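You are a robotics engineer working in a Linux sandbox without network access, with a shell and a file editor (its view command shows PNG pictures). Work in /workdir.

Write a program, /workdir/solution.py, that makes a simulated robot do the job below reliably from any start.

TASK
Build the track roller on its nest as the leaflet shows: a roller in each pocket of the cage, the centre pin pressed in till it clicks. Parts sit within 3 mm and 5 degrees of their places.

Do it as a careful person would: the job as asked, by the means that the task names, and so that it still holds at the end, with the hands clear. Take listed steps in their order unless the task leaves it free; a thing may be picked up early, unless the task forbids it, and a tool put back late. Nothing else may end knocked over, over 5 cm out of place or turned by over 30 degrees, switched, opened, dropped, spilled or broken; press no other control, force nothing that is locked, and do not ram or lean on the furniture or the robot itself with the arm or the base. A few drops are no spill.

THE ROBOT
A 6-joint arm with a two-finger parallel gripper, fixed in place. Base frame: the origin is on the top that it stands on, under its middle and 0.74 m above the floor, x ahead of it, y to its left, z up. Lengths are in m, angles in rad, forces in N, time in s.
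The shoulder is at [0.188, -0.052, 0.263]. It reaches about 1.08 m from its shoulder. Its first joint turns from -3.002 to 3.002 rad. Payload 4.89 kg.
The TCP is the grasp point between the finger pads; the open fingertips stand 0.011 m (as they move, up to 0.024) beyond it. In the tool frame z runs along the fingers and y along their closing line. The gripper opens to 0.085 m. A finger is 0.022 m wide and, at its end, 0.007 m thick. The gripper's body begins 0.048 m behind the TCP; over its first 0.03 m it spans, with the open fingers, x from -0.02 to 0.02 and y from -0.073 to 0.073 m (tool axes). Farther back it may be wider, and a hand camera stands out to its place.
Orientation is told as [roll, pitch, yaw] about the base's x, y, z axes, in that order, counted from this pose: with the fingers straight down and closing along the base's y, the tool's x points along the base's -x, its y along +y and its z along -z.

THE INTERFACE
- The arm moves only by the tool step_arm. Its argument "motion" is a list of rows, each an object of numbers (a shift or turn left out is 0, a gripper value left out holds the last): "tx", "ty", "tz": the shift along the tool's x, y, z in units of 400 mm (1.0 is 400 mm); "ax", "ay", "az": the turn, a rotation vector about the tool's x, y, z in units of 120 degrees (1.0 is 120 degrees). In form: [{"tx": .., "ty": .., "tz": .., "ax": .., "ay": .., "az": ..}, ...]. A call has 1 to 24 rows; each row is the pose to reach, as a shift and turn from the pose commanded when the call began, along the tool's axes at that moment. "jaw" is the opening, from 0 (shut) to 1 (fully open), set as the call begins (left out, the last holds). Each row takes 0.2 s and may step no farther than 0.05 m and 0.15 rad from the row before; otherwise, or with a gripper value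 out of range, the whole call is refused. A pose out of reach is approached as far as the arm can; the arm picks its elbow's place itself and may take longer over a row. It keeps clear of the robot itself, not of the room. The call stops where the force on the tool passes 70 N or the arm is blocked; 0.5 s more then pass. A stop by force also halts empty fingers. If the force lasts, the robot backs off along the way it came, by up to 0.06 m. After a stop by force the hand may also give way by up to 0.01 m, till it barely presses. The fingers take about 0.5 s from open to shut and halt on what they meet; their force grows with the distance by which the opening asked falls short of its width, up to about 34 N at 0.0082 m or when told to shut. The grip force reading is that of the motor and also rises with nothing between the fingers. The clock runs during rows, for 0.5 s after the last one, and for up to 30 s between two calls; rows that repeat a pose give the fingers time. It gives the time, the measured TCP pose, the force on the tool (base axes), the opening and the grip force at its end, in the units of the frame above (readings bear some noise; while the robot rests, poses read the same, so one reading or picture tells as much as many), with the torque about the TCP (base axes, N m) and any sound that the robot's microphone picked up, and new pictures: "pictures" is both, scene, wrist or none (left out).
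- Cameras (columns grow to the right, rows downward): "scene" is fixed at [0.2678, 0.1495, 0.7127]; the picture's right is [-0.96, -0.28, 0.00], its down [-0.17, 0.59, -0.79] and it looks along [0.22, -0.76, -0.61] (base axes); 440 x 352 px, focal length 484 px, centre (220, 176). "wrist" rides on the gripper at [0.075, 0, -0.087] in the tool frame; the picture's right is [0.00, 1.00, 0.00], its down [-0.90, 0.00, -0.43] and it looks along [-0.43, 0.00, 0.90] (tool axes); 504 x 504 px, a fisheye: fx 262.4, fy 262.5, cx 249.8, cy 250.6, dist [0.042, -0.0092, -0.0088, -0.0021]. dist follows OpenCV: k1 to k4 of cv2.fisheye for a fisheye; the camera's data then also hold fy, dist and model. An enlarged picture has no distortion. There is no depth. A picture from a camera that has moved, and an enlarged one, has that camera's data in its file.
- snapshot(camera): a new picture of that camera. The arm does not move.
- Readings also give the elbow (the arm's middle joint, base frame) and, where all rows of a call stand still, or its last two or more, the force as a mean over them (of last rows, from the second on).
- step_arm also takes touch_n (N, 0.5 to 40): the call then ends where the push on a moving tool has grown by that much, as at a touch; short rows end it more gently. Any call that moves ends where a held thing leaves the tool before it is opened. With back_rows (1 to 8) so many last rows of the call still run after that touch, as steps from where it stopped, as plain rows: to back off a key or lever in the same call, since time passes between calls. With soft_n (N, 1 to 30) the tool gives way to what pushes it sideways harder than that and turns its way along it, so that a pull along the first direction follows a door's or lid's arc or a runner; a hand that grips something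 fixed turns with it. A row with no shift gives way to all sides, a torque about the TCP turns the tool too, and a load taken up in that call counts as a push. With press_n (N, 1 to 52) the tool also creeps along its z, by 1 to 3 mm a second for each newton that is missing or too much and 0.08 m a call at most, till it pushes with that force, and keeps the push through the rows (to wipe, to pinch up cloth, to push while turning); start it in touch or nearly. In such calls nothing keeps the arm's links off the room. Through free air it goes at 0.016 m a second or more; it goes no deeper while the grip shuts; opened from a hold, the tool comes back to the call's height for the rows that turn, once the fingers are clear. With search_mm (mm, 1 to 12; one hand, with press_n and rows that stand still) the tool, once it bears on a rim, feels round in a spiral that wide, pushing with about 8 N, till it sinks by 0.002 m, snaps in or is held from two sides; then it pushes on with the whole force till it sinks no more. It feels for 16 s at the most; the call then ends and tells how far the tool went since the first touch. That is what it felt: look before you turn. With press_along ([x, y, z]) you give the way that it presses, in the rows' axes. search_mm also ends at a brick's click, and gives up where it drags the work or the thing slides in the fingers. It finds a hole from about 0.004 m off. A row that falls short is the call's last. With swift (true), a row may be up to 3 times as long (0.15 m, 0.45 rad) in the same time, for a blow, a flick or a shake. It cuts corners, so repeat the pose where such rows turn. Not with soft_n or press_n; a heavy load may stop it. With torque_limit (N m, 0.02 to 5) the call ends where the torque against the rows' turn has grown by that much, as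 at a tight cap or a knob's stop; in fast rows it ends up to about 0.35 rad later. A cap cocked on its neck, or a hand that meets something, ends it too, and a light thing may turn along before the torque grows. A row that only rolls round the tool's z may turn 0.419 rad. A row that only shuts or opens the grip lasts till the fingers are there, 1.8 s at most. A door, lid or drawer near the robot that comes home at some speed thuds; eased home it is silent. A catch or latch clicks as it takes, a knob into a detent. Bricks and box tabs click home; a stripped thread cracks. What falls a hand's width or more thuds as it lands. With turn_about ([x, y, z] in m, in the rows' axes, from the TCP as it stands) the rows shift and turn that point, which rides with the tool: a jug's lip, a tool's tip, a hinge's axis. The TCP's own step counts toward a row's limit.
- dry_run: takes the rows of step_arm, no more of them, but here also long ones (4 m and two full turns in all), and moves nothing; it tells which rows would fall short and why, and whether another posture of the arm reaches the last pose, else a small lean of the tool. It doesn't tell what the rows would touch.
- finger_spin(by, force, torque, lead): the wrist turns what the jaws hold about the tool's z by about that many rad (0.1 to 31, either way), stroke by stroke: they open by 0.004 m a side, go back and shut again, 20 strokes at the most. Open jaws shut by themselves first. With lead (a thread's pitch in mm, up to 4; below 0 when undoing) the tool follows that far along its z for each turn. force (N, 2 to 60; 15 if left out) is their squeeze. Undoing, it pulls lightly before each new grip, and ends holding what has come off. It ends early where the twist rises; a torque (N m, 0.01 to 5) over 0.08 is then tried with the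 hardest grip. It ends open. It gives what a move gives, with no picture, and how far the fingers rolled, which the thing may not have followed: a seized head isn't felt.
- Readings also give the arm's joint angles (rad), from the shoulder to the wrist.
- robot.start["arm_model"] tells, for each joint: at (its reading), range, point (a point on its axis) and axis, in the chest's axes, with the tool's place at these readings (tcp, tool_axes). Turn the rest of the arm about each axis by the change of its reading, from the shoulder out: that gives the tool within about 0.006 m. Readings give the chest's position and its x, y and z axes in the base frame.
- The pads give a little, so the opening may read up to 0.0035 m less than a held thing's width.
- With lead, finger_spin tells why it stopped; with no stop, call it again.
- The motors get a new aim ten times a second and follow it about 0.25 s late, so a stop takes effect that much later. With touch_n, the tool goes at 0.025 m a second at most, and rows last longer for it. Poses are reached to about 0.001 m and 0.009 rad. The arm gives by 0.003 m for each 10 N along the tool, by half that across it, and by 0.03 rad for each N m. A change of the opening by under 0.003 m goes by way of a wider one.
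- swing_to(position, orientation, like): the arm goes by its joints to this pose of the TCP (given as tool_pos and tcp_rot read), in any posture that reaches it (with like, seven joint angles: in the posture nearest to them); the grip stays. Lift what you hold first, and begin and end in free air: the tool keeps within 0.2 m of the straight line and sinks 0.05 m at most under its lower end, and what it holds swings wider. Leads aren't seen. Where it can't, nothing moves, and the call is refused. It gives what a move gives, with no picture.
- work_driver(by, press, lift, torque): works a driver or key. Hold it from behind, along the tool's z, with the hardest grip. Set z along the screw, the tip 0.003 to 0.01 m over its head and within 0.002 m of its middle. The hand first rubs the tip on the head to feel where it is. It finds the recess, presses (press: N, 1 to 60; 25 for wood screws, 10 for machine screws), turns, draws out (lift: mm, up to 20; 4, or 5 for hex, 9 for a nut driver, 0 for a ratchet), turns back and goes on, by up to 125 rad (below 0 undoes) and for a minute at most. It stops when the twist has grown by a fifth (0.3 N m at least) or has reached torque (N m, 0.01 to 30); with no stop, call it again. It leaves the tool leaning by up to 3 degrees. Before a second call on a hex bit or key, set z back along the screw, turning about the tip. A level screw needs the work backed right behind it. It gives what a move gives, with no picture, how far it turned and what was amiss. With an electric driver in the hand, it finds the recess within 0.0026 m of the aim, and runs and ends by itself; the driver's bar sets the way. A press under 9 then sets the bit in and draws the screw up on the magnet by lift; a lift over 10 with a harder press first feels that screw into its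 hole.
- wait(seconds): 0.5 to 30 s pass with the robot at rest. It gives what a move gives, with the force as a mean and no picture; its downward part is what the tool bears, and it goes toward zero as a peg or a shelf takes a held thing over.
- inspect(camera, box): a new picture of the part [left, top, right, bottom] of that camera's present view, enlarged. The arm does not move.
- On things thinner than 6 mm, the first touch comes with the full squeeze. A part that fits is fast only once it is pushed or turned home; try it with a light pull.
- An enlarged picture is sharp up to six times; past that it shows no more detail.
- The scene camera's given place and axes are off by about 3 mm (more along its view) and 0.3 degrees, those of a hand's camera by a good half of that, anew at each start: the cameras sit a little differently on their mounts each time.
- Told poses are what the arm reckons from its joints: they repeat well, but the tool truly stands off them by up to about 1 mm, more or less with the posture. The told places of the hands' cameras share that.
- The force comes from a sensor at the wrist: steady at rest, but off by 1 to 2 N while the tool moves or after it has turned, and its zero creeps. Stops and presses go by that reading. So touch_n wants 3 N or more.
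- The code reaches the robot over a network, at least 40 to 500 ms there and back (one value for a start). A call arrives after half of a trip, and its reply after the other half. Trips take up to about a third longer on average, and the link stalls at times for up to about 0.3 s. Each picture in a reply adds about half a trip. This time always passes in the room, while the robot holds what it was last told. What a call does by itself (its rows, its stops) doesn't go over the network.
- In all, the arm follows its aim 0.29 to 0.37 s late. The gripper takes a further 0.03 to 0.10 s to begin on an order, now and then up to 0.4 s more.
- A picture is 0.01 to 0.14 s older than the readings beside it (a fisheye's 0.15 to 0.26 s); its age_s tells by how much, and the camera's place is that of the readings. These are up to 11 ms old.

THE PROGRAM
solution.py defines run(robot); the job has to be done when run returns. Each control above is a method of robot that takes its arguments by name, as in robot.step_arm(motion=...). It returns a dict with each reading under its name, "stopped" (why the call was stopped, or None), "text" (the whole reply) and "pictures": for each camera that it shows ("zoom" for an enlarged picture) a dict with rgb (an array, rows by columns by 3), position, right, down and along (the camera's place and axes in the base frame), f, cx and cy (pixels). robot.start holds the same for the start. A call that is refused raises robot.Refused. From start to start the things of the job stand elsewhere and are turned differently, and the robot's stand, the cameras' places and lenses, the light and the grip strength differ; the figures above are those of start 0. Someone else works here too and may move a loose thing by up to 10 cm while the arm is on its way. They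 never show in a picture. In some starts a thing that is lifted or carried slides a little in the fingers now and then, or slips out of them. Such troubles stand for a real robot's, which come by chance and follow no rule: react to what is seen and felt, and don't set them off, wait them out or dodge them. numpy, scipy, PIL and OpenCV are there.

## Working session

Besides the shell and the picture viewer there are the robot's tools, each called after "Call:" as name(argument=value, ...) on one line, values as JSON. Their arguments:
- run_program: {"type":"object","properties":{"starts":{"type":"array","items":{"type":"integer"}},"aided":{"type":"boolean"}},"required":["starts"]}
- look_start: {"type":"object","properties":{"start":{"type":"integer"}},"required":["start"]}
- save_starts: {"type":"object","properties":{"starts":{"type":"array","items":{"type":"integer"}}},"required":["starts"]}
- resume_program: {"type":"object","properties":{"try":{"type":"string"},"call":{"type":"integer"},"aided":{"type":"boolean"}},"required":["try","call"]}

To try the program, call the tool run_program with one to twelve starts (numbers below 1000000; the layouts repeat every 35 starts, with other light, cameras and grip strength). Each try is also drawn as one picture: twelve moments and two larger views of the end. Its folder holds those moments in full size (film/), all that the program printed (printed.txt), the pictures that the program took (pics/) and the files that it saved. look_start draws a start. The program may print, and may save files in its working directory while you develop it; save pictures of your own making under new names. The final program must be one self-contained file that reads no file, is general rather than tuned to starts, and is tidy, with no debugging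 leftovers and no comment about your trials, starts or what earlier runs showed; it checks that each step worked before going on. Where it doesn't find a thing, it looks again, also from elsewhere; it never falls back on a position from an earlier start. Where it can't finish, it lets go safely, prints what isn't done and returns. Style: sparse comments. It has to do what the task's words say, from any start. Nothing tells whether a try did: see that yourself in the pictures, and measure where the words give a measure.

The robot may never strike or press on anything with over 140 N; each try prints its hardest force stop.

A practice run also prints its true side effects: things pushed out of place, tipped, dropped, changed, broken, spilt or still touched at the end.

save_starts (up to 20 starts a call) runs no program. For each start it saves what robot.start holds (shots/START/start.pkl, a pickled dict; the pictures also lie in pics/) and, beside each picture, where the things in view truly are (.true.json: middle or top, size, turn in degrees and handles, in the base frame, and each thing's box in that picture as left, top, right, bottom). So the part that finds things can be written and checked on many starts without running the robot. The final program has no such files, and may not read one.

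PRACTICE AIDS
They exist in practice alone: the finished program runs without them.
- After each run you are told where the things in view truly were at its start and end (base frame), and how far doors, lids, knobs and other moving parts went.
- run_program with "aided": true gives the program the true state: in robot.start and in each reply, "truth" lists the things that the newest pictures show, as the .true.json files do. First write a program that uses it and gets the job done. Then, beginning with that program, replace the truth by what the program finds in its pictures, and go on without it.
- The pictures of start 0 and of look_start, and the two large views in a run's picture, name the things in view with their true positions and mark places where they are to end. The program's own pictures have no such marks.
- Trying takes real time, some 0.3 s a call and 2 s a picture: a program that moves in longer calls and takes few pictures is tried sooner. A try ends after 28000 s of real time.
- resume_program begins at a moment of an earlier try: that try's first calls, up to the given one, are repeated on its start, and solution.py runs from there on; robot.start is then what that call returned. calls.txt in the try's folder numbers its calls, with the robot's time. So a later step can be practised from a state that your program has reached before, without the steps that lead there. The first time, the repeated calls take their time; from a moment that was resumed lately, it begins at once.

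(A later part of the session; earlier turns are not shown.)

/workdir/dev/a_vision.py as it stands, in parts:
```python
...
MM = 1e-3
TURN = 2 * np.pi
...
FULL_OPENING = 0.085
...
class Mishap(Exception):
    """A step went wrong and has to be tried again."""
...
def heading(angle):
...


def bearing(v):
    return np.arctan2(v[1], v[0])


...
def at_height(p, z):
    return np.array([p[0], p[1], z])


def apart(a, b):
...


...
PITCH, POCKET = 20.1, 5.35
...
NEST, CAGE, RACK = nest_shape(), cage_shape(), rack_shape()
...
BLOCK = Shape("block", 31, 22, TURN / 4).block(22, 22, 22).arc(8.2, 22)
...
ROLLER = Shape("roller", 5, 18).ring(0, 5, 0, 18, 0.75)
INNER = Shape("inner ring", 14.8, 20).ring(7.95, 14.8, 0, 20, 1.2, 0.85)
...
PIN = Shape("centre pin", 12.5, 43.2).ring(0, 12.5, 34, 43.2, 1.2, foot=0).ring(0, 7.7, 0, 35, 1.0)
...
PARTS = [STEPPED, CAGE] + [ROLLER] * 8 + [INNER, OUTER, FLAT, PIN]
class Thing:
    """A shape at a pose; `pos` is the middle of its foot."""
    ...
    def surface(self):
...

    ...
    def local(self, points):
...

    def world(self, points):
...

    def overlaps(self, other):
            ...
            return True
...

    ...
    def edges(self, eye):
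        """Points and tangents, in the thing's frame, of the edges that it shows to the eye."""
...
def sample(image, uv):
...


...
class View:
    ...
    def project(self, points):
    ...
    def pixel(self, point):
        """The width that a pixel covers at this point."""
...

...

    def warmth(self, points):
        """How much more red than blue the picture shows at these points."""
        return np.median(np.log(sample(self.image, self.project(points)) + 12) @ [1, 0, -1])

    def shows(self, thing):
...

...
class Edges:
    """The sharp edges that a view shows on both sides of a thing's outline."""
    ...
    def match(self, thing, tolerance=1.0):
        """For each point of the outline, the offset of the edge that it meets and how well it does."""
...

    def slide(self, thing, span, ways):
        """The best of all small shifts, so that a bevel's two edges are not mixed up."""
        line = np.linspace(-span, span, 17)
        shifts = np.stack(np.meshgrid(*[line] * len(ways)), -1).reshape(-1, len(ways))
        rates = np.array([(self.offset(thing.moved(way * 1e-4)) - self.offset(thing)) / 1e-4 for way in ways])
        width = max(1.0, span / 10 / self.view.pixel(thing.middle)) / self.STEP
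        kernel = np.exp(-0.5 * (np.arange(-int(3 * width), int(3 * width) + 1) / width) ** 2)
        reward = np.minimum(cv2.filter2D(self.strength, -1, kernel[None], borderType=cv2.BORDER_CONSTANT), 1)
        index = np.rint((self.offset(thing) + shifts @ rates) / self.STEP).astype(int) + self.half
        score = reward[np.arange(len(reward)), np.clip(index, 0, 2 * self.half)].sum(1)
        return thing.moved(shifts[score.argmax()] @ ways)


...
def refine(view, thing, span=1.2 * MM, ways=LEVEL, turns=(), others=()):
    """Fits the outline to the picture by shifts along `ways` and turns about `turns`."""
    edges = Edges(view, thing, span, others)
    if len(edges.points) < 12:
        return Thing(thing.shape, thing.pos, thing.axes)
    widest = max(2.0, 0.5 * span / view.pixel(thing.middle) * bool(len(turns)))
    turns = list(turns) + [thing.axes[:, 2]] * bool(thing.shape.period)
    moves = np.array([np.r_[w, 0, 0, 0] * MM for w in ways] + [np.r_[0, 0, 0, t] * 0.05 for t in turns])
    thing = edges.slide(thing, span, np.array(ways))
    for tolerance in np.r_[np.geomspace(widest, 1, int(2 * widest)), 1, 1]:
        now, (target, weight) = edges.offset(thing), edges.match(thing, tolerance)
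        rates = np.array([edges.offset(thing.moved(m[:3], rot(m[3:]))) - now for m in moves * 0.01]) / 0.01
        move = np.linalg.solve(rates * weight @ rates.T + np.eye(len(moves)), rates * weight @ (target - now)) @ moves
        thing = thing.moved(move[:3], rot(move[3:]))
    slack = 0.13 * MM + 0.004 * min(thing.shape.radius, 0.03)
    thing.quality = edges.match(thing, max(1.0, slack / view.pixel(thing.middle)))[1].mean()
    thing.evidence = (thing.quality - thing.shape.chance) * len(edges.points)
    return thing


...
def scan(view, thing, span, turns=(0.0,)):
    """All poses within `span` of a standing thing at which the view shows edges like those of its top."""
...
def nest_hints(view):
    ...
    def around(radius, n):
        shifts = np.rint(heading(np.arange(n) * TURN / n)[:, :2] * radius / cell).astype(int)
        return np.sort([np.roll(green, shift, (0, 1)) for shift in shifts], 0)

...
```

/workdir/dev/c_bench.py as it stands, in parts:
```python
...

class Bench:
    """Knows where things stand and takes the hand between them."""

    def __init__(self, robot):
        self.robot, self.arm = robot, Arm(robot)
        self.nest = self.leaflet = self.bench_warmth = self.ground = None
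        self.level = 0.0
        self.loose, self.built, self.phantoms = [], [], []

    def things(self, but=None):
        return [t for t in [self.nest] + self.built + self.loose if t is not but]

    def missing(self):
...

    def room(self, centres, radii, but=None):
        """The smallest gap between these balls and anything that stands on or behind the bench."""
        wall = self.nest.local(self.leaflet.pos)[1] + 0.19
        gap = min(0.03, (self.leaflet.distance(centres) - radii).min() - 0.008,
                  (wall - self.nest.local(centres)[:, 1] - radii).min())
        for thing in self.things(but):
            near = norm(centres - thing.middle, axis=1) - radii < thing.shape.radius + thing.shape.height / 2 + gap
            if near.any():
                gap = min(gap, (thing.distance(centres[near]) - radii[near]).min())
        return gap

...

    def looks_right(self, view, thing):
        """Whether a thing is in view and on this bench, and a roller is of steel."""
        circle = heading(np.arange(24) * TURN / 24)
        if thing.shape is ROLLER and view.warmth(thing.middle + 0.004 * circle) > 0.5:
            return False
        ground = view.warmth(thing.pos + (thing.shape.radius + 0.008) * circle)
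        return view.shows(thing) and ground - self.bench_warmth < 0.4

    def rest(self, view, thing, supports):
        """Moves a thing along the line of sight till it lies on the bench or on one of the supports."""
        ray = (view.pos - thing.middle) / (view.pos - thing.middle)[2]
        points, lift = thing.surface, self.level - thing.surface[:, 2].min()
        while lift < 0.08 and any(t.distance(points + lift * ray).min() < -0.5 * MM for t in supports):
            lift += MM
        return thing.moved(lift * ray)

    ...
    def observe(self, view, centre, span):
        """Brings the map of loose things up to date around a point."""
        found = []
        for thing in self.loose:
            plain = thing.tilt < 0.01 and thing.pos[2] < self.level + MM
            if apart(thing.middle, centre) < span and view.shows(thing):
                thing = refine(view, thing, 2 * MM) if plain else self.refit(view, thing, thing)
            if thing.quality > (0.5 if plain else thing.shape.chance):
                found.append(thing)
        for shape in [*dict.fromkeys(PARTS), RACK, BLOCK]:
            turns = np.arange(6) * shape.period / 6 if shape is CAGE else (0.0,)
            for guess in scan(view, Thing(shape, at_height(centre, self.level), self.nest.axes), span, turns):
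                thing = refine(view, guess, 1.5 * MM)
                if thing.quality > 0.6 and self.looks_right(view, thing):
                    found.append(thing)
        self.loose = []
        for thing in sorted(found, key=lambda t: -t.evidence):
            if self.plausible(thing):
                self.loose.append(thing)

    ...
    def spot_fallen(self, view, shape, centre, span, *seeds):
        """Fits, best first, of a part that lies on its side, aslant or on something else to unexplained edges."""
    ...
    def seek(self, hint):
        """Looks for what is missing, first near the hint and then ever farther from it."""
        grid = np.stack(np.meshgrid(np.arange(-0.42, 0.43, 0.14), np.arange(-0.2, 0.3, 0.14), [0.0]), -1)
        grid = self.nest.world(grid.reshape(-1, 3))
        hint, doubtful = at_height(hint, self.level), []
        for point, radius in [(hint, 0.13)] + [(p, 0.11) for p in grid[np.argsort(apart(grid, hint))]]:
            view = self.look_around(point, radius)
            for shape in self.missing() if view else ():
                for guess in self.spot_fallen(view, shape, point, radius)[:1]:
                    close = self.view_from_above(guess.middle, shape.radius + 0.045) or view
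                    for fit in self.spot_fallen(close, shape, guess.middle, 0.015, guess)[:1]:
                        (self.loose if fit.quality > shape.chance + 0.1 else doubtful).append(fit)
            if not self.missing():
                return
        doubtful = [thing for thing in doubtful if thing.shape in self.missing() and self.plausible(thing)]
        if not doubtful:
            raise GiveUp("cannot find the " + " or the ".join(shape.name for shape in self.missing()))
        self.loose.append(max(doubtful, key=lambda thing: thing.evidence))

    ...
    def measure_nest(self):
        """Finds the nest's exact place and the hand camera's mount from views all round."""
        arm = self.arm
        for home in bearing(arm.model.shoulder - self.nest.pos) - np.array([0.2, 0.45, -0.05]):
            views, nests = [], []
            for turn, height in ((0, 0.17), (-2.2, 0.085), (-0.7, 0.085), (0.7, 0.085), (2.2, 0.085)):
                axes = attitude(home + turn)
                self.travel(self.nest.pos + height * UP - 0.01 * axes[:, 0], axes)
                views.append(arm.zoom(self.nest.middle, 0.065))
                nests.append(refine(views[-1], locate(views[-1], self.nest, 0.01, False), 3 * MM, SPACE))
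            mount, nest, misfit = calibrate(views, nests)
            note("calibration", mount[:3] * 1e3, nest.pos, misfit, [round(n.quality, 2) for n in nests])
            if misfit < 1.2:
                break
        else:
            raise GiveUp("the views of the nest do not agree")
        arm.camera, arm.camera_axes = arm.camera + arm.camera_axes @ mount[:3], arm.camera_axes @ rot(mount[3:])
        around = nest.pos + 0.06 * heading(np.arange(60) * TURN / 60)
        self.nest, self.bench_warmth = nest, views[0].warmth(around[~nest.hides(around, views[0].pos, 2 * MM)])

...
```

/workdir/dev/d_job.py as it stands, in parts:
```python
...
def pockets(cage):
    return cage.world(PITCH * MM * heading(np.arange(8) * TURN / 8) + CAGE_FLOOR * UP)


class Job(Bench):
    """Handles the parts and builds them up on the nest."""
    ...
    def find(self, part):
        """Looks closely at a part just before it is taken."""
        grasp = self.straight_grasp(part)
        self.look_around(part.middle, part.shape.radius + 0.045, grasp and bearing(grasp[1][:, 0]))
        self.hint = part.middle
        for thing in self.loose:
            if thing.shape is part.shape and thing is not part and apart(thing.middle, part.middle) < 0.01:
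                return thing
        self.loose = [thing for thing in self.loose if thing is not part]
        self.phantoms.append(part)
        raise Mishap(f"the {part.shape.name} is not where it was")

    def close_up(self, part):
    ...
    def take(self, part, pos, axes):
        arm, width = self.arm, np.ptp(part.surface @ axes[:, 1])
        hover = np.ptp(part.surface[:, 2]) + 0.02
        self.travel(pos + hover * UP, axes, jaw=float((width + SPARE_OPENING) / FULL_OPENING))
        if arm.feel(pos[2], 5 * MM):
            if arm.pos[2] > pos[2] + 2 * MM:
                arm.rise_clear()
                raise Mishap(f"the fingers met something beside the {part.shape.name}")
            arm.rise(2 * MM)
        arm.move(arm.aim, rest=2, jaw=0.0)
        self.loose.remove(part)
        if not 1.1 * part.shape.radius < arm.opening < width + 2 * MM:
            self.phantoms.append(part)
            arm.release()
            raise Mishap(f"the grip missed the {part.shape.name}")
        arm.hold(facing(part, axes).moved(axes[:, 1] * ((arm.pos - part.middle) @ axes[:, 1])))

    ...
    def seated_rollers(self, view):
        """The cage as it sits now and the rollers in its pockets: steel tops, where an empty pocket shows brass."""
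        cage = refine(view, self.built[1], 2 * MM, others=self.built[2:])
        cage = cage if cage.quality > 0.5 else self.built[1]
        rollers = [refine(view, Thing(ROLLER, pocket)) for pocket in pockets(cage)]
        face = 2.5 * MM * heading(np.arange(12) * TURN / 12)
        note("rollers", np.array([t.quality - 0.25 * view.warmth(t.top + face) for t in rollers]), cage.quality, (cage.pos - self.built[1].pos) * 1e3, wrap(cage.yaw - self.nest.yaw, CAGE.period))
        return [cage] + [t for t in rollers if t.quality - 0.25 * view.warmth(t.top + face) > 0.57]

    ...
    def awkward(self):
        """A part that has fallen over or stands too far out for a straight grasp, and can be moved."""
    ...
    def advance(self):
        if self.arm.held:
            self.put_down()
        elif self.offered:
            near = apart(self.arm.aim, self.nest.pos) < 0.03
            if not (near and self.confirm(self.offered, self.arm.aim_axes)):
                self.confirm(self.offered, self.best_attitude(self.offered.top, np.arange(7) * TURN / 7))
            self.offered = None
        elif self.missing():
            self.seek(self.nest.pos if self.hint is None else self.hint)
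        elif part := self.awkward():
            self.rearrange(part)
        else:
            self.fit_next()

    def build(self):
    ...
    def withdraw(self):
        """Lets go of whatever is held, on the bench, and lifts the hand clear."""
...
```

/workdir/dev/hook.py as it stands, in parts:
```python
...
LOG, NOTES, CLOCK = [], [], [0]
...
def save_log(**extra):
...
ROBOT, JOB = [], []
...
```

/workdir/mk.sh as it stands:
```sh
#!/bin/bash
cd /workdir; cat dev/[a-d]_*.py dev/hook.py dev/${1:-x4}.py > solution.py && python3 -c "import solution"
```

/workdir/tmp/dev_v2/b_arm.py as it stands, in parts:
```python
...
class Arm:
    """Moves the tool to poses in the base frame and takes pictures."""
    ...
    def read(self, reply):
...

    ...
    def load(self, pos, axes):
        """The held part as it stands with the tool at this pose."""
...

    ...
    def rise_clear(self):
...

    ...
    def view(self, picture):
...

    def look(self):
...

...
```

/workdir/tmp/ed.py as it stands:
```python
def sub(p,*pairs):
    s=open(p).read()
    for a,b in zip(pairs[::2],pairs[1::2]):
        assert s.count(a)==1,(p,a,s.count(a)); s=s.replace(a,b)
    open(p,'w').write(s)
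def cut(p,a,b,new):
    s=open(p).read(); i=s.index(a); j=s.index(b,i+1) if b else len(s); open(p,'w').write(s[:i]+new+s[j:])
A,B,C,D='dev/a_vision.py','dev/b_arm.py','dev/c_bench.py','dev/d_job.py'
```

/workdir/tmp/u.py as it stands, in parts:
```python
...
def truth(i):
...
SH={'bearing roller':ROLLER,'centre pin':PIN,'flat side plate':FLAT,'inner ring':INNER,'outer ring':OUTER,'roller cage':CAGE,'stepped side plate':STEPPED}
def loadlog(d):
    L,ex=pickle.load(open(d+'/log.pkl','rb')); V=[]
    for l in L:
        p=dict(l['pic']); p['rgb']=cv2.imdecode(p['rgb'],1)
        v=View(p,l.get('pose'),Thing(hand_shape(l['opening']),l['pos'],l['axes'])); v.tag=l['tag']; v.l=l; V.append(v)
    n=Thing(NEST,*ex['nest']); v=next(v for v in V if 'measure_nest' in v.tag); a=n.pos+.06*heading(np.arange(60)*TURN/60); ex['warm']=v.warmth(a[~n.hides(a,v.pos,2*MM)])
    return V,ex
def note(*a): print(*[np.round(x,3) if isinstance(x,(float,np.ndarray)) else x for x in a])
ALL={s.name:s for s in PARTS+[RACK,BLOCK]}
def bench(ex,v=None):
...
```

View /workdir/tmp/a.png

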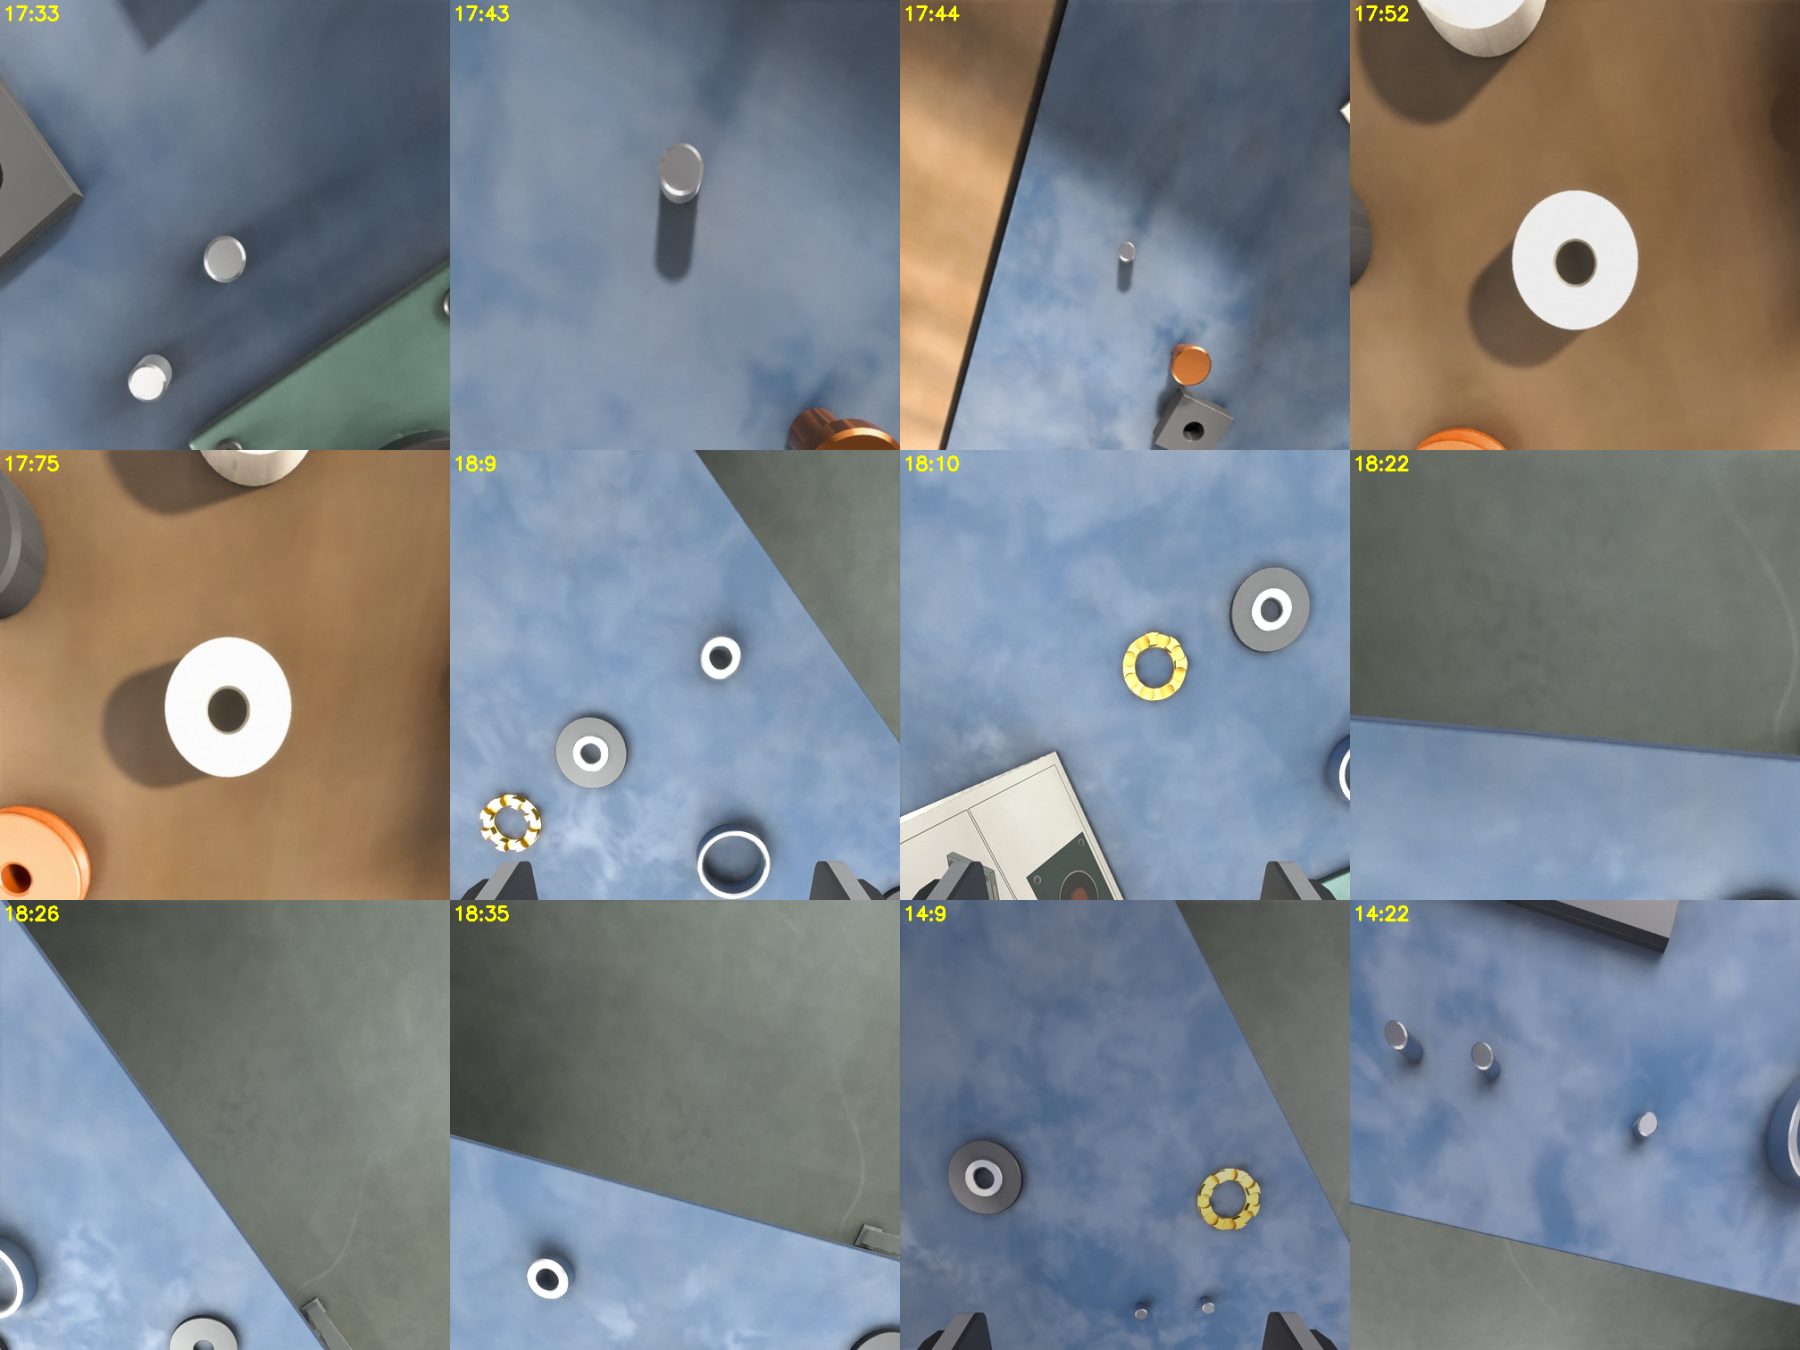

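```bash
cd /workdir && cat > tmp/t7.py <<'E'
exec(open('tmp/u.py').read()); cv2.setNumThreads(1)
def feats(v,t):
    e=Edges(v,t,MM); w=e.match(t,max(1,(.13*MM+.004*min(t.shape.radius,.03))/v.pixel(t.middle)))[1]
    d=e.uv-e.uv.mean(0); n=e.normal*np.sign((e.normal*(e.uv-v.project(t.world(e.points*[0,0,1])))).sum(1))[:,None]
    D=heading(np.arange(8)*TURN/8)[:,:2]; W=np.maximum(n@D.T,0)**4; sec=(w@W)/(W.sum(0)+1e-9)
    c=heading(np.arange(24)*TURN/24)
    top=np.log(np.median(sample(v.image,v.project(t.top+.0025*c)),0)+12); gr=np.log(np.median(sample(v.image,v.project(t.top+.012*c)),0)+12)
    disc=np.vstack([t.pos+(t.shape.radius+r)*c for r in (.01,.025,.04)])
    return [t.quality,sec.mean(),sec.min(),(top-gr).mean(),top[0]-top[2],v.warmth(disc)]
R=[]
runs=sorted(glob.glob('runs/01[234]_start*'))[int(sys.argv[1])::2]
for d in runs:
    s=int(d.split('start')[1]); V,ex=loadlog(d); b=bench(ex); T=[Thing(SH[t['name']],at_height(np.array(t['centre']),0)) for t in truth(s) if t['name'] in SH]
    for k,v in enumerate(V):
        if 'survey' not in v.tag and not ('look_around' in v.tag and k<13): continue
        c=v.pos+v.axes[:,2]*v.pos[2]/-v.axes[2,2]; F=[]
        for sh in [*dict.fromkeys(PARTS),RACK,BLOCK]:
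            for g in scan(v,Thing(sh,at_height(c,b.level),b.nest.axes),.17,np.arange(6)*sh.period/6 if sh is CAGE else (0.,)):
                t=refine(v,g,1.5*MM)
                if t.quality>.38 and v.shows(t): F.append(t)
        big=[t for t in F if t.quality>.7 and t.shape is not ROLLER]
        for t in F:
            if t.shape not in PARTS: continue
            true=any(u.shape is t.shape and apart(u.pos,t.pos)<.004 for u in T)
            if not true and any(t.overlaps(o) for o in [b.nest,b.leaflet]+[x for x in big if x.evidence>t.evidence]): continue
            f=feats(v,t); f[-1]-=ex['warm']; R.append((t.shape.name,true,d[5:],k,t.pos,f))
pickle.dump(R,open(f'tmp/R{sys.argv[1]}.pkl','wb'))
E
export OMP_NUM_THREADS=1 OPENBLAS_NUM_THREADS=1; (python3 tmp/t7.py 0 & python3 tmp/t7.py 1; wait); cat > tmp/t8.py <<'E'
import pickle,numpy as np
np.set_printoptions(precision=2,suppress=True,linewidth=200)
R=pickle.load(open('tmp/R0.pkl','rb'))+pickle.load(open('tmp/R1.pkl','rb'))
for n in sorted({r[0] for r in R}):
    for tr in (1,0):
        F=np.array([r[5] for r in R if r[0]==n and r[1]==tr])
        if len(F): print(n,tr,len(F),'min',F.min(0),'max',F.max(0))
print('false'); [print(r[0],r[2],r[3],r[4],np.array(r[5])) for r in sorted((r for r in R if not r[1]),key=lambda r:-r[5][0])[:32]]
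print('true'); [print(r[0],r[2],r[3],r[4],np.array(r[5])) for r in sorted((r for r in R if r[1]),key=lambda r:r[5][2])[:14]]
E
python3 tmp/t8.py
```

```text
centre pin 1 25 min [ 0.61  0.62  0.52 -0.66 -0.01 -0.05] max [0.85 0.86 0.81 0.37 1.29 0.18]
centre pin 0 36 min [ 0.38  0.37  0.04 -1.87 -0.55 -0.09] max [0.69 0.68 0.6  0.34 0.06 0.15]
flat side plate 1 29 min [ 0.65  0.65  0.45 -0.82 -0.57 -0.04] max [0.87 0.85 0.8  0.06 0.01 0.07]
flat side plate 0 6 min [ 0.41  0.31  0.02 -1.79 -0.39 -0.07] max [0.73 0.7  0.56 0.25 0.22 0.09]
inner ring 1 21 min [ 0.57  0.58  0.52 -1.84 -0.43 -0.08] max [ 0.82  0.83  0.79 -1.04  0.05  0.05]
inner ring 0 2 min [ 0.57  0.56  0.38 -0.63 -0.33 -0.01] max [ 0.58  0.59  0.52  0.24 -0.07  0.05]
outer ring 1 24 min [ 0.68  0.68  0.55  0.01 -0.4  -0.06] max [ 0.83  0.83  0.76  0.33 -0.06  0.08]
outer ring 0 3 min [ 0.39  0.39  0.21 -0.59 -0.32  0.01] max [ 0.43  0.43  0.32 -0.12 -0.12  0.04]
roller 1 154 min [ 0.6   0.57  0.   -0.09 -0.15 -0.14] max [0.88 0.89 0.85 0.82 0.17 0.1 ]
roller 0 354 min [ 0.38  0.33  0.01 -1.93 -0.6  -0.18] max [0.86 0.88 0.81 0.95 1.46 0.72]
roller cage 1 24 min [ 0.73  0.73  0.67  0.01 -0.52 -0.09] max [ 0.86  0.87  0.84  0.26 -0.08  0.03]
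stepped side plate 1 25 min [ 0.68  0.69  0.65 -1.39 -0.33 -0.09] max [ 0.84  0.84  0.81 -0.64  0.05  0.06]
stepped side plate 0 8 min [ 0.38  0.38  0.25 -1.38 -0.39 -0.08] max [ 0.56  0.6   0.5   0.24 -0.07  0.03]
false
roller 014_start13 8 [ 0.63 -0.3  -0.  ] [ 0.86  0.88  0.81  0.69 -0.    0.06]
roller 014_start21 11 [ 0.72 -0.33  0.  ] [0.85 0.84 0.75 0.64 0.05 0.03]
roller 014_start21 11 [ 0.66 -0.49  0.  ] [ 0.83  0.84  0.77  0.72 -0.01 -0.02]
roller 013_start1 8 [ 0.51 -0.49 -0.  ] [ 0.83  0.78  0.69 -0.17  1.4  -0.01]
roller 014_start15 12 [ 0.49 -0.09 -0.  ] [ 0.82  0.83  0.71  0.42 -0.01  0.01]
roller 012_start9 8 [ 0.59 -0.43  0.  ] [0.79 0.77 0.65 0.3  0.59 0.03]
roller 012_start25 8 [ 0.63 -0.55 -0.  ] [ 0.79  0.79  0.66 -0.32  1.37 -0.04]
roller 013_start8 9 [ 0.7  -0.57 -0.  ] [0.78 0.79 0.64 0.32 0.23 0.05]
roller 014_start11 9 [ 0.37 -0.34 -0.  ] [ 0.78  0.79  0.63 -0.18  1.4  -0.02]
roller 014_start13 11 [ 0.63 -0.3  -0.  ] [ 0.78  0.78  0.72  0.38 -0.07  0.02]
roller 014_start21 8 [ 0.66 -0.49  0.  ] [ 0.77  0.79  0.63  0.59  0.04 -0.05]
roller 014_start11 9 [ 0.36 -0.34 -0.  ] [ 0.77  0.77  0.73 -0.41  1.44 -0.02]
roller 013_start1 8 [ 0.5 -0.5 -0. ] [ 0.76  0.77  0.57 -0.14  1.34  0.02]
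roller 014_start21 10 [ 0.81 -0.42  0.  ] [ 0.76  0.79  0.67  0.51  0.03 -0.  ]
roller 012_start9 8 [ 0.6 -0.4  0. ] [ 0.76  0.75  0.55  0.25  0.57 -0.  ]
roller 014_start11 9 [ 0.38 -0.36 -0.  ] [ 0.74  0.72  0.6  -0.31  1.42 -0.02]
roller 014_start17 11 [ 0.73 -0.47 -0.  ] [ 0.74  0.75  0.55  0.31  1.05 -0.1 ]
flat side plate 013_start1 8 [ 0.64 -0.31 -0.  ] [ 0.73  0.7   0.56 -0.84  0.22  0.09]
roller 014_start19 8 [ 0.59 -0.51 -0.  ] [ 0.73  0.74  0.6  -0.2   1.26  0.04]
roller 013_start6 9 [ 0.71 -0.55 -0.  ] [0.73 0.73 0.54 0.18 0.83 0.04]
roller 014_start11 9 [ 0.38 -0.37 -0.  ] [ 0.73  0.74  0.67 -0.39  1.46 -0.02]
roller 014_start18 10 [ 0.84 -0.61 -0.  ] [ 0.73  0.78  0.58  0.41  0.45 -0.01]
roller 014_start11 10 [ 0.34 -0.37 -0.  ] [0.72 0.72 0.57 0.47 0.06 0.  ]
roller 013_start6 9 [ 0.69 -0.54 -0.  ] [0.71 0.73 0.55 0.12 0.79 0.04]
roller 012_start9 9 [ 0.63 -0.43  0.  ] [ 0.71  0.67  0.48  0.32  0.61 -0.02]
roller 013_start8 9 [ 0.71 -0.59 -0.  ] [0.71 0.72 0.59 0.44 0.07 0.04]
roller 014_start19 8 [ 0.59 -0.53 -0.  ] [ 0.7   0.71  0.61 -0.29  1.3   0.05]
roller 012_start2 8 [ 0.49 -0.46 -0.  ] [ 0.7   0.7   0.54 -0.09  1.02 -0.02]
roller 013_start7 7 [ 0.54  0.13 -0.  ] [ 0.7   0.67  0.53 -0.45 -0.39  0.09]
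roller 012_start9 8 [ 0.59 -0.41  0.  ] [0.7  0.63 0.36 0.19 0.75 0.01]
centre pin 012_start25 8 [ 0.55 -0.51 -0.  ] [ 0.69  0.68  0.52 -1.33  0.   -0.03]
roller 014_start19 8 [ 0.58 -0.51 -0.  ] [ 0.69  0.64  0.42 -0.06  1.11  0.03]
true
roller 012_start5 8 [ 0.84  0.1  -0.  ] [0.68 0.57 0.   0.37 0.03 0.02]
flat side plate 012_start5 10 [ 0.88  0.19 -0.  ] [ 0.68  0.67  0.45 -0.38 -0.19  0.01]
roller 012_start25 8 [ 0.58 -0.44 -0.  ] [ 0.77  0.75  0.46  0.02  0.08 -0.01]
roller 012_start2 8 [ 0.55 -0.46 -0.  ] [ 0.67  0.69  0.48  0.37 -0.13 -0.05]
roller 014_start14 7 [ 0.39 -0.34 -0.  ] [0.6  0.63 0.48 0.42 0.02 0.03]
inner ring 014_start18 9 [ 0.67 -0.77 -0.  ] [ 0.57  0.58  0.52 -1.34 -0.14 -0.02]
roller 014_start14 12 [ 0.5  -0.16 -0.  ] [ 0.7   0.72  0.52  0.42 -0.07  0.02]
centre pin 013_start10 8 [ 0.53 -0.45 -0.  ] [ 0.61  0.62  0.52  0.21  0.94 -0.02]
roller 014_start20 8 [ 0.54 -0.44  0.  ] [ 0.78  0.79  0.52  0.53  0.   -0.01]
roller 014_start12 7 [ 0.32 -0.43 -0.  ] [ 0.66  0.69  0.53  0.57 -0.02  0.03]
roller 014_start12 10 [ 0.68 -0.62 -0.  ] [ 0.7   0.73  0.53  0.68 -0.02 -0.02]
flat side plate 013_start10 11 [ 0.58 -0.28 -0.  ] [ 0.65  0.65  0.54 -0.11 -0.25  0.  ]
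roller 012_start2 11 [ 0.78 -0.37 -0.  ] [ 0.62  0.62  0.54  0.07 -0.15  0.  ]
roller 014_start20 11 [ 0.69 -0.24  0.  ] [0.69 0.74 0.54 0.41 0.01 0.06]
```

```bash
cd /workdir && cat > tmp/t8.py <<'E'
exec(open('tmp/u.py').read())
np.set_printoptions(precision=2,suppress=True,linewidth=200)
R=pickle.load(open('tmp/R0.pkl','rb'))+pickle.load(open('tmp/R1.pkl','rb'))
TT={}
def near(r):
    s=int(r[2].split('start')[1]); TT.setdefault(s,truth(s))
    return min((apart(np.array(t['centre']),r[4])-SH[t['name']].radius-ALL[r[0]].radius,t['name']) for t in TT[s] if t['name'] in SH)
R=[r for r in R if not r[1] and near(r)[0]>-.001 and r[5][0]>.45]
for r in sorted(R,key=lambda r:-r[5][0])[:45]: print(r[0],r[2],r[3],r[4][:2],np.array(r[5]),'%.3f %s'%near(r))
E
python3 tmp/t8.py
cat > tmp/t9.py <<'E'
exec(open('tmp/u.py').read())
F=[]
for d in sorted(glob.glob('runs/014_start*')):
    V,ex=loadlog(d); G=[]
    for v,w in zip(V,V[1:]):
        if 'find' in v.tag and 'fetch' in w.tag and w.l['opening']<.011:
            b=bench(ex,v); t=min(b.loose,key=lambda t:apart(t.pos,w.l['pos'])); t=refine(v,t,2*MM); c=heading(np.arange(24)*TURN/24)
            top=np.log(np.median(sample(v.image,v.project(t.top+.0025*c)),0)+12); gr=np.log(np.median(sample(v.image,v.project(t.top+.012*c)),0)+12)
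            G.append([t.quality,(top-gr).mean(),top[0]-top[2],(top-gr)[0]])
    print(d,np.min(G,0),np.max(G,0),'%.2f'%ex['warm'])
E
python3 tmp/t9.py
```

```text
roller 014_start13 8 [ 0.63 -0.3 ] [ 0.86  0.88  0.81  0.69 -0.    0.06] 0.151 bearing roller
roller 014_start21 11 [ 0.72 -0.33] [0.85 0.84 0.75 0.64 0.05 0.03] 0.057 flat side plate
roller 014_start21 11 [ 0.66 -0.49] [ 0.83  0.84  0.77  0.72 -0.01 -0.02] 0.039 inner ring
roller 014_start15 12 [ 0.49 -0.09] [ 0.82  0.83  0.71  0.42 -0.01  0.01] 0.076 centre pin
roller 014_start13 11 [ 0.63 -0.3 ] [ 0.78  0.78  0.72  0.38 -0.07  0.02] 0.150 bearing roller
roller 014_start21 8 [ 0.66 -0.49] [ 0.77  0.79  0.63  0.59  0.04 -0.05] 0.039 inner ring
roller 014_start21 10 [ 0.81 -0.42] [ 0.76  0.79  0.67  0.51  0.03 -0.  ] 0.028 bearing roller
roller 014_start17 9 [ 0.7  -0.49] [ 0.69  0.68  0.51 -0.42 -0.24 -0.01] -0.001 roller cage
roller 012_start9 9 [ 0.73 -0.45] [ 0.68  0.72  0.63 -0.51 -0.36 -0.  ] -0.001 bearing roller
roller 014_start18 7 [ 0.48 -0.38] [ 0.67  0.67  0.58 -0.59 -0.35  0.06] -0.000 bearing roller
roller 012_start16 7 [ 0.73 -0.6 ] [ 0.66  0.66  0.45 -0.91  0.1   0.22] 0.033 bearing roller
roller 013_start8 12 [ 0.49 -0.21] [ 0.66  0.65  0.48 -0.52 -0.05  0.28] 0.065 bearing roller
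roller 014_start21 12 [ 0.47 -0.26] [ 0.65  0.66  0.47 -0.58  0.07  0.26] 0.055 bearing roller
roller 013_start3 11 [ 0.63 -0.11] [ 0.65  0.69  0.49 -0.47 -0.36  0.03] -0.001 bearing roller
roller 012_start2 7 [ 0.5  -0.31] [ 0.65  0.71  0.54 -0.48 -0.49  0.05] 0.001 bearing roller
roller 013_start8 12 [ 0.51 -0.23] [ 0.65  0.64  0.49 -0.49 -0.05  0.29] 0.070 bearing roller
roller 013_start8 12 [ 0.47 -0.19] [ 0.65  0.66  0.52 -0.53 -0.06  0.27] 0.040 bearing roller
roller 012_start16 7 [ 0.75 -0.62] [ 0.65  0.65  0.38 -0.93  0.09  0.23] 0.057 bearing roller
roller 014_start17 12 [ 0.44 -0.22] [ 0.64  0.65  0.51 -0.8   0.03  0.28] 0.068 bearing roller
roller 014_start21 12 [ 0.49 -0.28] [ 0.64  0.66  0.5  -0.56  0.08  0.28] 0.069 bearing roller
roller 014_start14 12 [ 0.49 -0.28] [ 0.64  0.65  0.48 -0.56 -0.04  0.28] 0.081 flat side plate
roller 014_start14 12 [ 0.47 -0.26] [ 0.64  0.65  0.47 -0.57 -0.04  0.26] 0.092 bearing roller
roller 014_start17 12 [ 0.49 -0.21] [ 0.64  0.67  0.51 -0.75  0.04  0.28] 0.103 bearing roller
roller 013_start7 7 [0.58 0.16] [ 0.64  0.64  0.4  -0.44 -0.45  0.05] -0.000 bearing roller
roller 014_start17 7 [ 0.5  -0.31] [ 0.64  0.63  0.17 -0.34 -0.28 -0.03] 0.067 bearing roller
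roller 012_start9 12 [ 0.45 -0.22] [ 0.64  0.65  0.49 -0.59  0.01  0.26] 0.093 centre pin
roller 014_start17 12 [ 0.47 -0.19] [ 0.64  0.67  0.52 -0.76  0.03  0.24] 0.104 bearing roller
roller 012_start9 12 [ 0.52 -0.23] [ 0.64  0.64  0.5  -0.55  0.02  0.26] 0.099 inner ring
roller 012_start30 12 [ 0.47 -0.19] [ 0.63  0.64  0.47 -0.96  0.07  0.27] 0.080 bearing roller
roller 014_start20 7 [ 0.5  -0.25] [ 0.63  0.69  0.45 -0.38 -0.27  0.03] -0.000 bearing roller
roller 013_start8 12 [ 0.44 -0.22] [ 0.63  0.65  0.51 -0.55 -0.05  0.29] 0.071 bearing roller
roller 012_start9 12 [ 0.49 -0.21] [ 0.63  0.65  0.48 -0.57  0.02  0.26] 0.114 bearing roller
roller 014_start14 12 [ 0.54 -0.33] [ 0.63  0.64  0.48 -0.57 -0.03  0.27] 0.023 flat side plate
roller 014_start21 12 [ 0.54 -0.33] [ 0.63  0.64  0.47 -0.62  0.07  0.28] 0.036 centre pin
roller 012_start9 12 [ 0.47 -0.19] [ 0.63  0.65  0.47 -0.54  0.02  0.22] 0.100 bearing roller
roller 014_start17 12 [ 0.52 -0.23] [ 0.63  0.66  0.51 -0.67  0.04  0.28] 0.079 bearing roller
roller 014_start19 12 [ 0.47 -0.26] [ 0.63  0.65  0.49 -0.71  0.05  0.28] 0.046 bearing roller
roller 014_start19 12 [ 0.49 -0.28] [ 0.63  0.67  0.5  -0.72  0.06  0.3 ] 0.061 bearing roller
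roller 013_start1 7 [ 0.52 -0.32] [ 0.63  0.63  0.45 -0.41 -0.12  0.03] -0.001 bearing roller
roller 012_start16 8 [ 0.67 -0.4 ] [ 0.62  0.61  0.19 -0.37 -0.23 -0.01] 0.013 bearing roller
roller 014_start13 9 [ 0.69 -0.5 ] [ 0.62  0.65  0.51 -0.45 -0.42 -0.03] -0.001 bearing roller
roller 012_start30 12 [ 0.44 -0.21] [ 0.62  0.66  0.52 -0.92  0.06  0.31] 0.045 bearing roller
roller 014_start19 12 [ 0.51 -0.3 ] [ 0.62  0.64  0.49 -0.66  0.04  0.3 ] 0.038 bearing roller
roller 013_start8 11 [ 0.54 -0.26] [ 0.62  0.63  0.48 -0.54 -0.06  0.07] 0.037 bearing roller
roller 012_start2 11 [ 0.58 -0.19] [ 0.62  0.64  0.53 -0.44 -0.47  0.03] -0.001 bearing roller
runs/014_start11 [ 0.6908 -0.2052 -0.01   -0.0217] [0.8655 0.6462 0.0681 0.7948] -0.23
runs/014_start12 [ 0.8211  0.4268 -0.0163  0.6001] [0.915  0.6912 0.035  0.8747] -0.33
runs/014_start13 [ 0.863   0.3345 -0.0821  0.4329] [ 0.9448  0.6194 -0.0004  0.7555] -0.31
runs/014_start14 [ 0.8079 -0.2059 -0.1231 -0.059 ] [0.9284 0.713  0.0155 0.8955] -0.33
runs/014_start15 [ 0.7994  0.2654 -0.0273  0.356 ] [0.914  0.6655 0.016  0.7421] -0.18
runs/014_start17 [0.7121 0.0489 0.0029 0.1826] [0.9104 0.6163 0.028  0.7384] -0.25
runs/014_start18 [ 0.8045  0.3253 -0.0335  0.4596] [0.9078 0.5075 0.0007 0.6376] -0.28
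runs/014_start19 [0.8025 0.1031 0.0209 0.1985] [0.9164 0.404  0.0369 0.5588] -0.26
runs/014_start20 [ 0.6484  0.2087 -0.0216  0.3453] [0.9292 0.6545 0.002  0.7751] -0.28
runs/014_start21 [ 0.8241  0.1001 -0.0005  0.2549] [0.9406 0.8143 0.0497 0.9371] -0.22
```

```bash
cd /workdir && python3 - <<'E'
exec(open('/workdir/tmp/ed.py').read())
sub(A,'''    def warmth(self, points):
        """How much more red than blue the picture shows at these points."""
        return np.median(np.log(sample(self.image, self.project(points)) + 12) @ [1, 0, -1])
''','''    def tone(self, points, mix=(1, 0, -1)):
        """How much more red than blue, or of another mix of the colours, the picture shows at these points."""
        return np.median(np.log(sample(self.image, self.project(points)) + 12) @ mix)
''',
'''    thing.quality = edges.match(thing, max(1.0, slack / view.pixel(thing.middle)))[1].mean()
    thing.evidence = (thing.quality - thing.shape.chance) * len(edges.points)
''','''    thing.quality = edges.quality(thing)
    thing.evidence = thing.quality ** 3 * len(edges.points)
''',"    slack = 0.13 * MM + 0.004 * min(thing.shape.radius, 0.03)\n","",
'''    def slide(self''','''    def quality(self, thing):
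        """The share of the outline that meets edges; all sides of a lying thing count alike."""
        slack = 0.13 * MM + 0.004 * min(thing.shape.radius, 0.03)
        met = self.match(thing, max(1.0, slack / self.view.pixel(thing.middle)))[1]
        if thing.tilt < 0.8:
            return met.mean()
        outward = self.normal * np.sign(((self.uv - self.view.project(thing.middle)) * self.normal).sum(1))[:, None]
        return np.average(met, weights=1 / ((outward @ outward.T > 0.7).sum(1) + 5))

    def slide(self''',
'''def bearing(v):''','''def circle(radius, n=24):
    return radius * heading(np.arange(n) * TURN / n)


def bearing(v):''',"np.rint(heading(np.arange(n) * TURN / n)[:, :2] * radius / cell)","np.rint(circle(radius, n)[:, :2] / cell)")
cut(C,'    def looks_right','    def rest(','''    def looks_right(self, view, thing):
        """Whether a thing is in view and on this bench, and no shadow, bore or piece of brass."""
        crown = at_height(thing.middle, thing.surface[:, 2].max())
        spot, rim = crown + circle(2.5 * MM), crown + circle(thing.shape.radius + 0.007)
        if view.tone(spot, RED) - view.tone(rim, RED) < DARKEST_TOP.get(thing.shape, -np.inf):
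            return False
        if thing.shape is ROLLER and view.tone(spot) > 0.4:
            return False
        ground = np.vstack([thing.pos + circle(thing.shape.radius + gap) for gap in (0.01, 0.02, 0.03, 0.04)])
        return view.shows(thing) and view.tone(ground) < self.bench_tone + 0.5

''')
sub(C,"\n\n\nclass Bench:","\nRED, DARKEST_TOP = (1, 0, 0), {ROLLER: -0.22, PIN: -0.6}\n\n\nclass Bench:",
"thing.quality > 0.6 and self.looks_right","thing.quality > max(0.53, shape.chance + 0.08) and self.looks_right",
"np.arange(-0.42, 0.43, 0.14)","np.arange(-0.31, 0.43, 0.14)",
"nest.pos + 0.06 * heading(np.arange(60) * TURN / 60)","nest.pos + circle(0.06, 60)",
"self.loose, self.built, self.phantoms = [], [], []","self.loose, self.built, self.phantoms, self.checked = [], [], [], []",
'''    def room(self''','''    def surplus(self):
        """The least certain part of a kind of which there seem to be too many."""
        known = [thing.shape for thing in self.things()]
        extra = [t for t in self.loose if known.count(t.shape) > PARTS.count(t.shape) > 0
                 and all(apart(t.middle, place) > 3 * MM for place in self.checked)]
        return min(extra, key=lambda thing: thing.quality, default=None)

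    def room(self''')
sub(D,"        self.hint = part.middle\n","        self.hint = part.middle\n        self.checked.append(part.middle)\n",
"        elif part := self.awkward():","        elif part := self.surplus():\n            self.find(part)\n        elif part := self.awkward():",
"range(60)","range(80)",
'''                arm.rise_clear()
                raise Mishap(f"the fingers met''','''                self.phantoms.append(part)
                arm.rise_clear()
                raise Mishap(f"the fingers met''',
"PITCH * MM * heading(np.arange(8) * TURN / 8)","circle(PITCH * MM, 8)","2.5 * MM * heading(np.arange(12) * TURN / 12)","circle(2.5 * MM)")
E
sed -i 's/warmth/tone/g' dev/[a-d]_*.py tmp/u.py
cat > tmp/t10.py <<'E'
exec(open('tmp/u.py').read()); cv2.setNumThreads(1)
for d in sorted(glob.glob('runs/01[234]_start*'))[int(sys.argv[1])::2]:
    s=int(d.split('start')[1]); V,ex=loadlog(d); b=bench(ex)
    S=[v for v in V if 'look_around' in v.tag][:6]
    for v,(x,y) in zip(S,((-0.24, -0.12), (0, -0.12), (0.26, -0.12), (0.26, 0.08), (0, 0.08), (-0.24, 0.08))): b.observe(v,b.nest.world(np.array([x,y,0])),.17)
    T=[Thing(SH[t['name']],at_height(np.array(t['centre']),0)) for t in truth(s) if t['name'] in SH]
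    print(d,len(b.loose),[m.name for m in b.missing()],b.surplus() and (b.surplus().pos,b.surplus().quality),[(u.shape.name,b.nest.local(u.pos)) for u in T if not any(t.shape is u.shape and apart(t.pos,u.pos)<.004 for t in b.loose)])
E
export OMP_NUM_THREADS=1 OPENBLAS_NUM_THREADS=1; (python3 tmp/t10.py 0 & python3 tmp/t10.py 1; wait); python3 tmp/t4.py | grep fallen; cat > tmp/t11.py <<'E'
exec(open('tmp/u.py').read())
for s,ks,sh in ((18,(21,22,26,29,30,32),INNER),(17,(44,46,51,52),ROLLER)):
    V,ex=loadlog(f'runs/014_start{s}')
    for k in ks:
        v=V[k]; b=bench(ex,V[k+1] if s==17 and k<50 else v); c=v.pos+v.axes[:,2]*v.pos[2]/-v.axes[2,2]; b.spot_fallen(v,sh,c,.11 if v.pos[2]>.18 else .015)
E
python3 tmp/t11.py
```

```text
runs/012_start2 15 ['roller'] None [('roller', array([ 0.0127, -0.0805,  0.0009]))]
runs/012_start30 16 [] None []
runs/012_start9 16 [] None []
runs/013_start10 16 [] None []
runs/013_start6 16 [] None []
runs/013_start8 16 [] None []
runs/014_start12 16 [] None []
runs/014_start14 16 [] None []
runs/014_start17 16 [] None []
runs/014_start19 16 [] None []
runs/014_start21 16 [] None []
runs/012_start16 16 [] None []
runs/012_start25 16 [] None []
runs/012_start5 16 [] None []
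runs/013_start1 16 [] None []
runs/013_start3 16 [] None []
runs/013_start7 15 ['roller'] None [('roller', array([ 0.0223, -0.082 ,  0.0002]))]
runs/014_start11 16 [] None []
runs/014_start13 16 [] None []
runs/014_start15 16 [] None []
runs/014_start18 16 [] None []
runs/014_start20 16 [] None []
fallen outer ring 0.11 [ 0.62  -0.556  0.024] 0.301 0.53 [ 0.62  -0.557  0.021] 0.379 0.491
fallen outer ring 0.015 [ 0.619 -0.558  0.025] 0.256 0.364
fallen outer ring 0.11 [ 0.62  -0.557  0.021] 0.396 0.647 [ 0.62  -0.557  0.021] 0.402 0.644
fallen outer ring 0.015 [ 0.619 -0.558  0.025] 0.219 0.392
fallen outer ring 0.11 [0.791 0.17  0.02 ] 0.367 0.646 [0.791 0.17  0.02 ] 0.361 0.646
fallen outer ring 0.015 [0.79  0.17  0.021] 0.386 0.667 [0.79  0.17  0.021] 0.39 0.653
fallen centre pin 0.11 [ 0.649 -0.523  0.012] 1.321 0.605 [ 0.649 -0.523  0.012] 1.319 0.604
fallen centre pin 0.015 [ 0.652 -0.522  0.01 ] 1.431 0.618 [ 0.652 -0.522  0.01 ] 1.43 0.616
fallen centre pin 0.11 [ 0.532 -0.053  0.011] 1.4 0.821 [ 0.531 -0.053  0.012] 1.319 0.712
fallen centre pin 0.015 [ 0.532 -0.053  0.01 ] 1.429 0.719 [ 0.532 -0.053  0.01 ] 1.428 0.712
fallen roller 0.11 [0.784 0.131 0.005] 1.609 0.712 [0.784 0.131 0.005] 1.594 0.714
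fallen roller 0.015 [0.785 0.132 0.005] 1.653 0.644 [0.785 0.132 0.006] 1.666 0.645
fallen roller 0.11 [ 0.762 -0.368  0.005] 1.639 0.598 [ 0.762 -0.368  0.005] 1.503 0.535
fallen roller 0.015 [ 0.763 -0.37   0.005] 1.566 0.676 [ 0.763 -0.37   0.005] 1.602 0.675
fallen inner ring 0.11
fallen inner ring 0.015
fallen inner ring 0.11
fallen inner ring 0.11
fallen inner ring 0.015
fallen inner ring 0.11
fallen roller 0.11
fallen roller 0.11
fallen roller 0.11
fallen roller 0.015
```

```bash
cd /workdir && cat > dev/x7.py <<'E'
_carry, _follow = Job.carry, Arm.follow
INJ = dict(at=None, plan={}, n=0)
def _inj_carry(self, pos, axes):
    k = len(self.built)
    if self.offered and k in INJ['plan'] and apart(pos, self.nest.pos) < 0.04:
        INJ['at'] = (pos, INJ['plan'].pop(k))
    try: _carry(self, pos, axes)
    finally: INJ['at'] = None
def _inj_follow(self, poses, **o):
    if INJ['at']:
        goal, d = INJ['at']
        k = next((i for i, p in enumerate(poses) if apart(p[0], goal) <= d and p[0][2] > 0.07), None)
        if k is not None:
            INJ['at'] = None; k = max(k, 1)
            _follow(self, poses[:k]); name, self.held = self.held.shape.name, None
            note('DROP', name, d, self.pos)
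            _follow(self, poses[k:k + 3], jaw=float((self.opening + 0.006) / FULL_OPENING))
            raise Mishap(f'the {name} slipped (test {d:.3f})')
    return _follow(self, poses, **o)
Job.carry, Arm.follow = _inj_carry, _inj_follow
def run(robot):
    rng = np.random.default_rng(int(robot.start['pictures']['scene']['rgb'].sum()))
    for k in rng.choice([0, 0, 1, 1, 2, 4, 6, 8, 9, 10, 10, 11, 11, 12, 12, 13, 13], 4): INJ['plan'][int(k)] = float(rng.choice([0.001, 0.02, 0.04, 0.06, 0.08]))
    b = Job(robot); t0 = time.time(); ROBOT.append(robot)
    try:
        b.build(); print('done', b.arm.clicked)
    except Exception as e:
        note(traceback.format_exc()); print('FAIL', repr(e))
    try: b.withdraw(); b.arm.look()
    except Exception as e: print(repr(e))
    print(round(time.time() - t0), round(time.process_time()), [n.split(' ', 3)[0] + ' ' + n.split(' ', 3)[3] for n in NOTES if 'MISHAP' in n][:8])
    save_log(nest=(b.nest.pos, b.nest.axes), leaflet=(b.leaflet.pos, b.leaflet.axes))
E
./mk.sh x7
```

```text
(no output)
```

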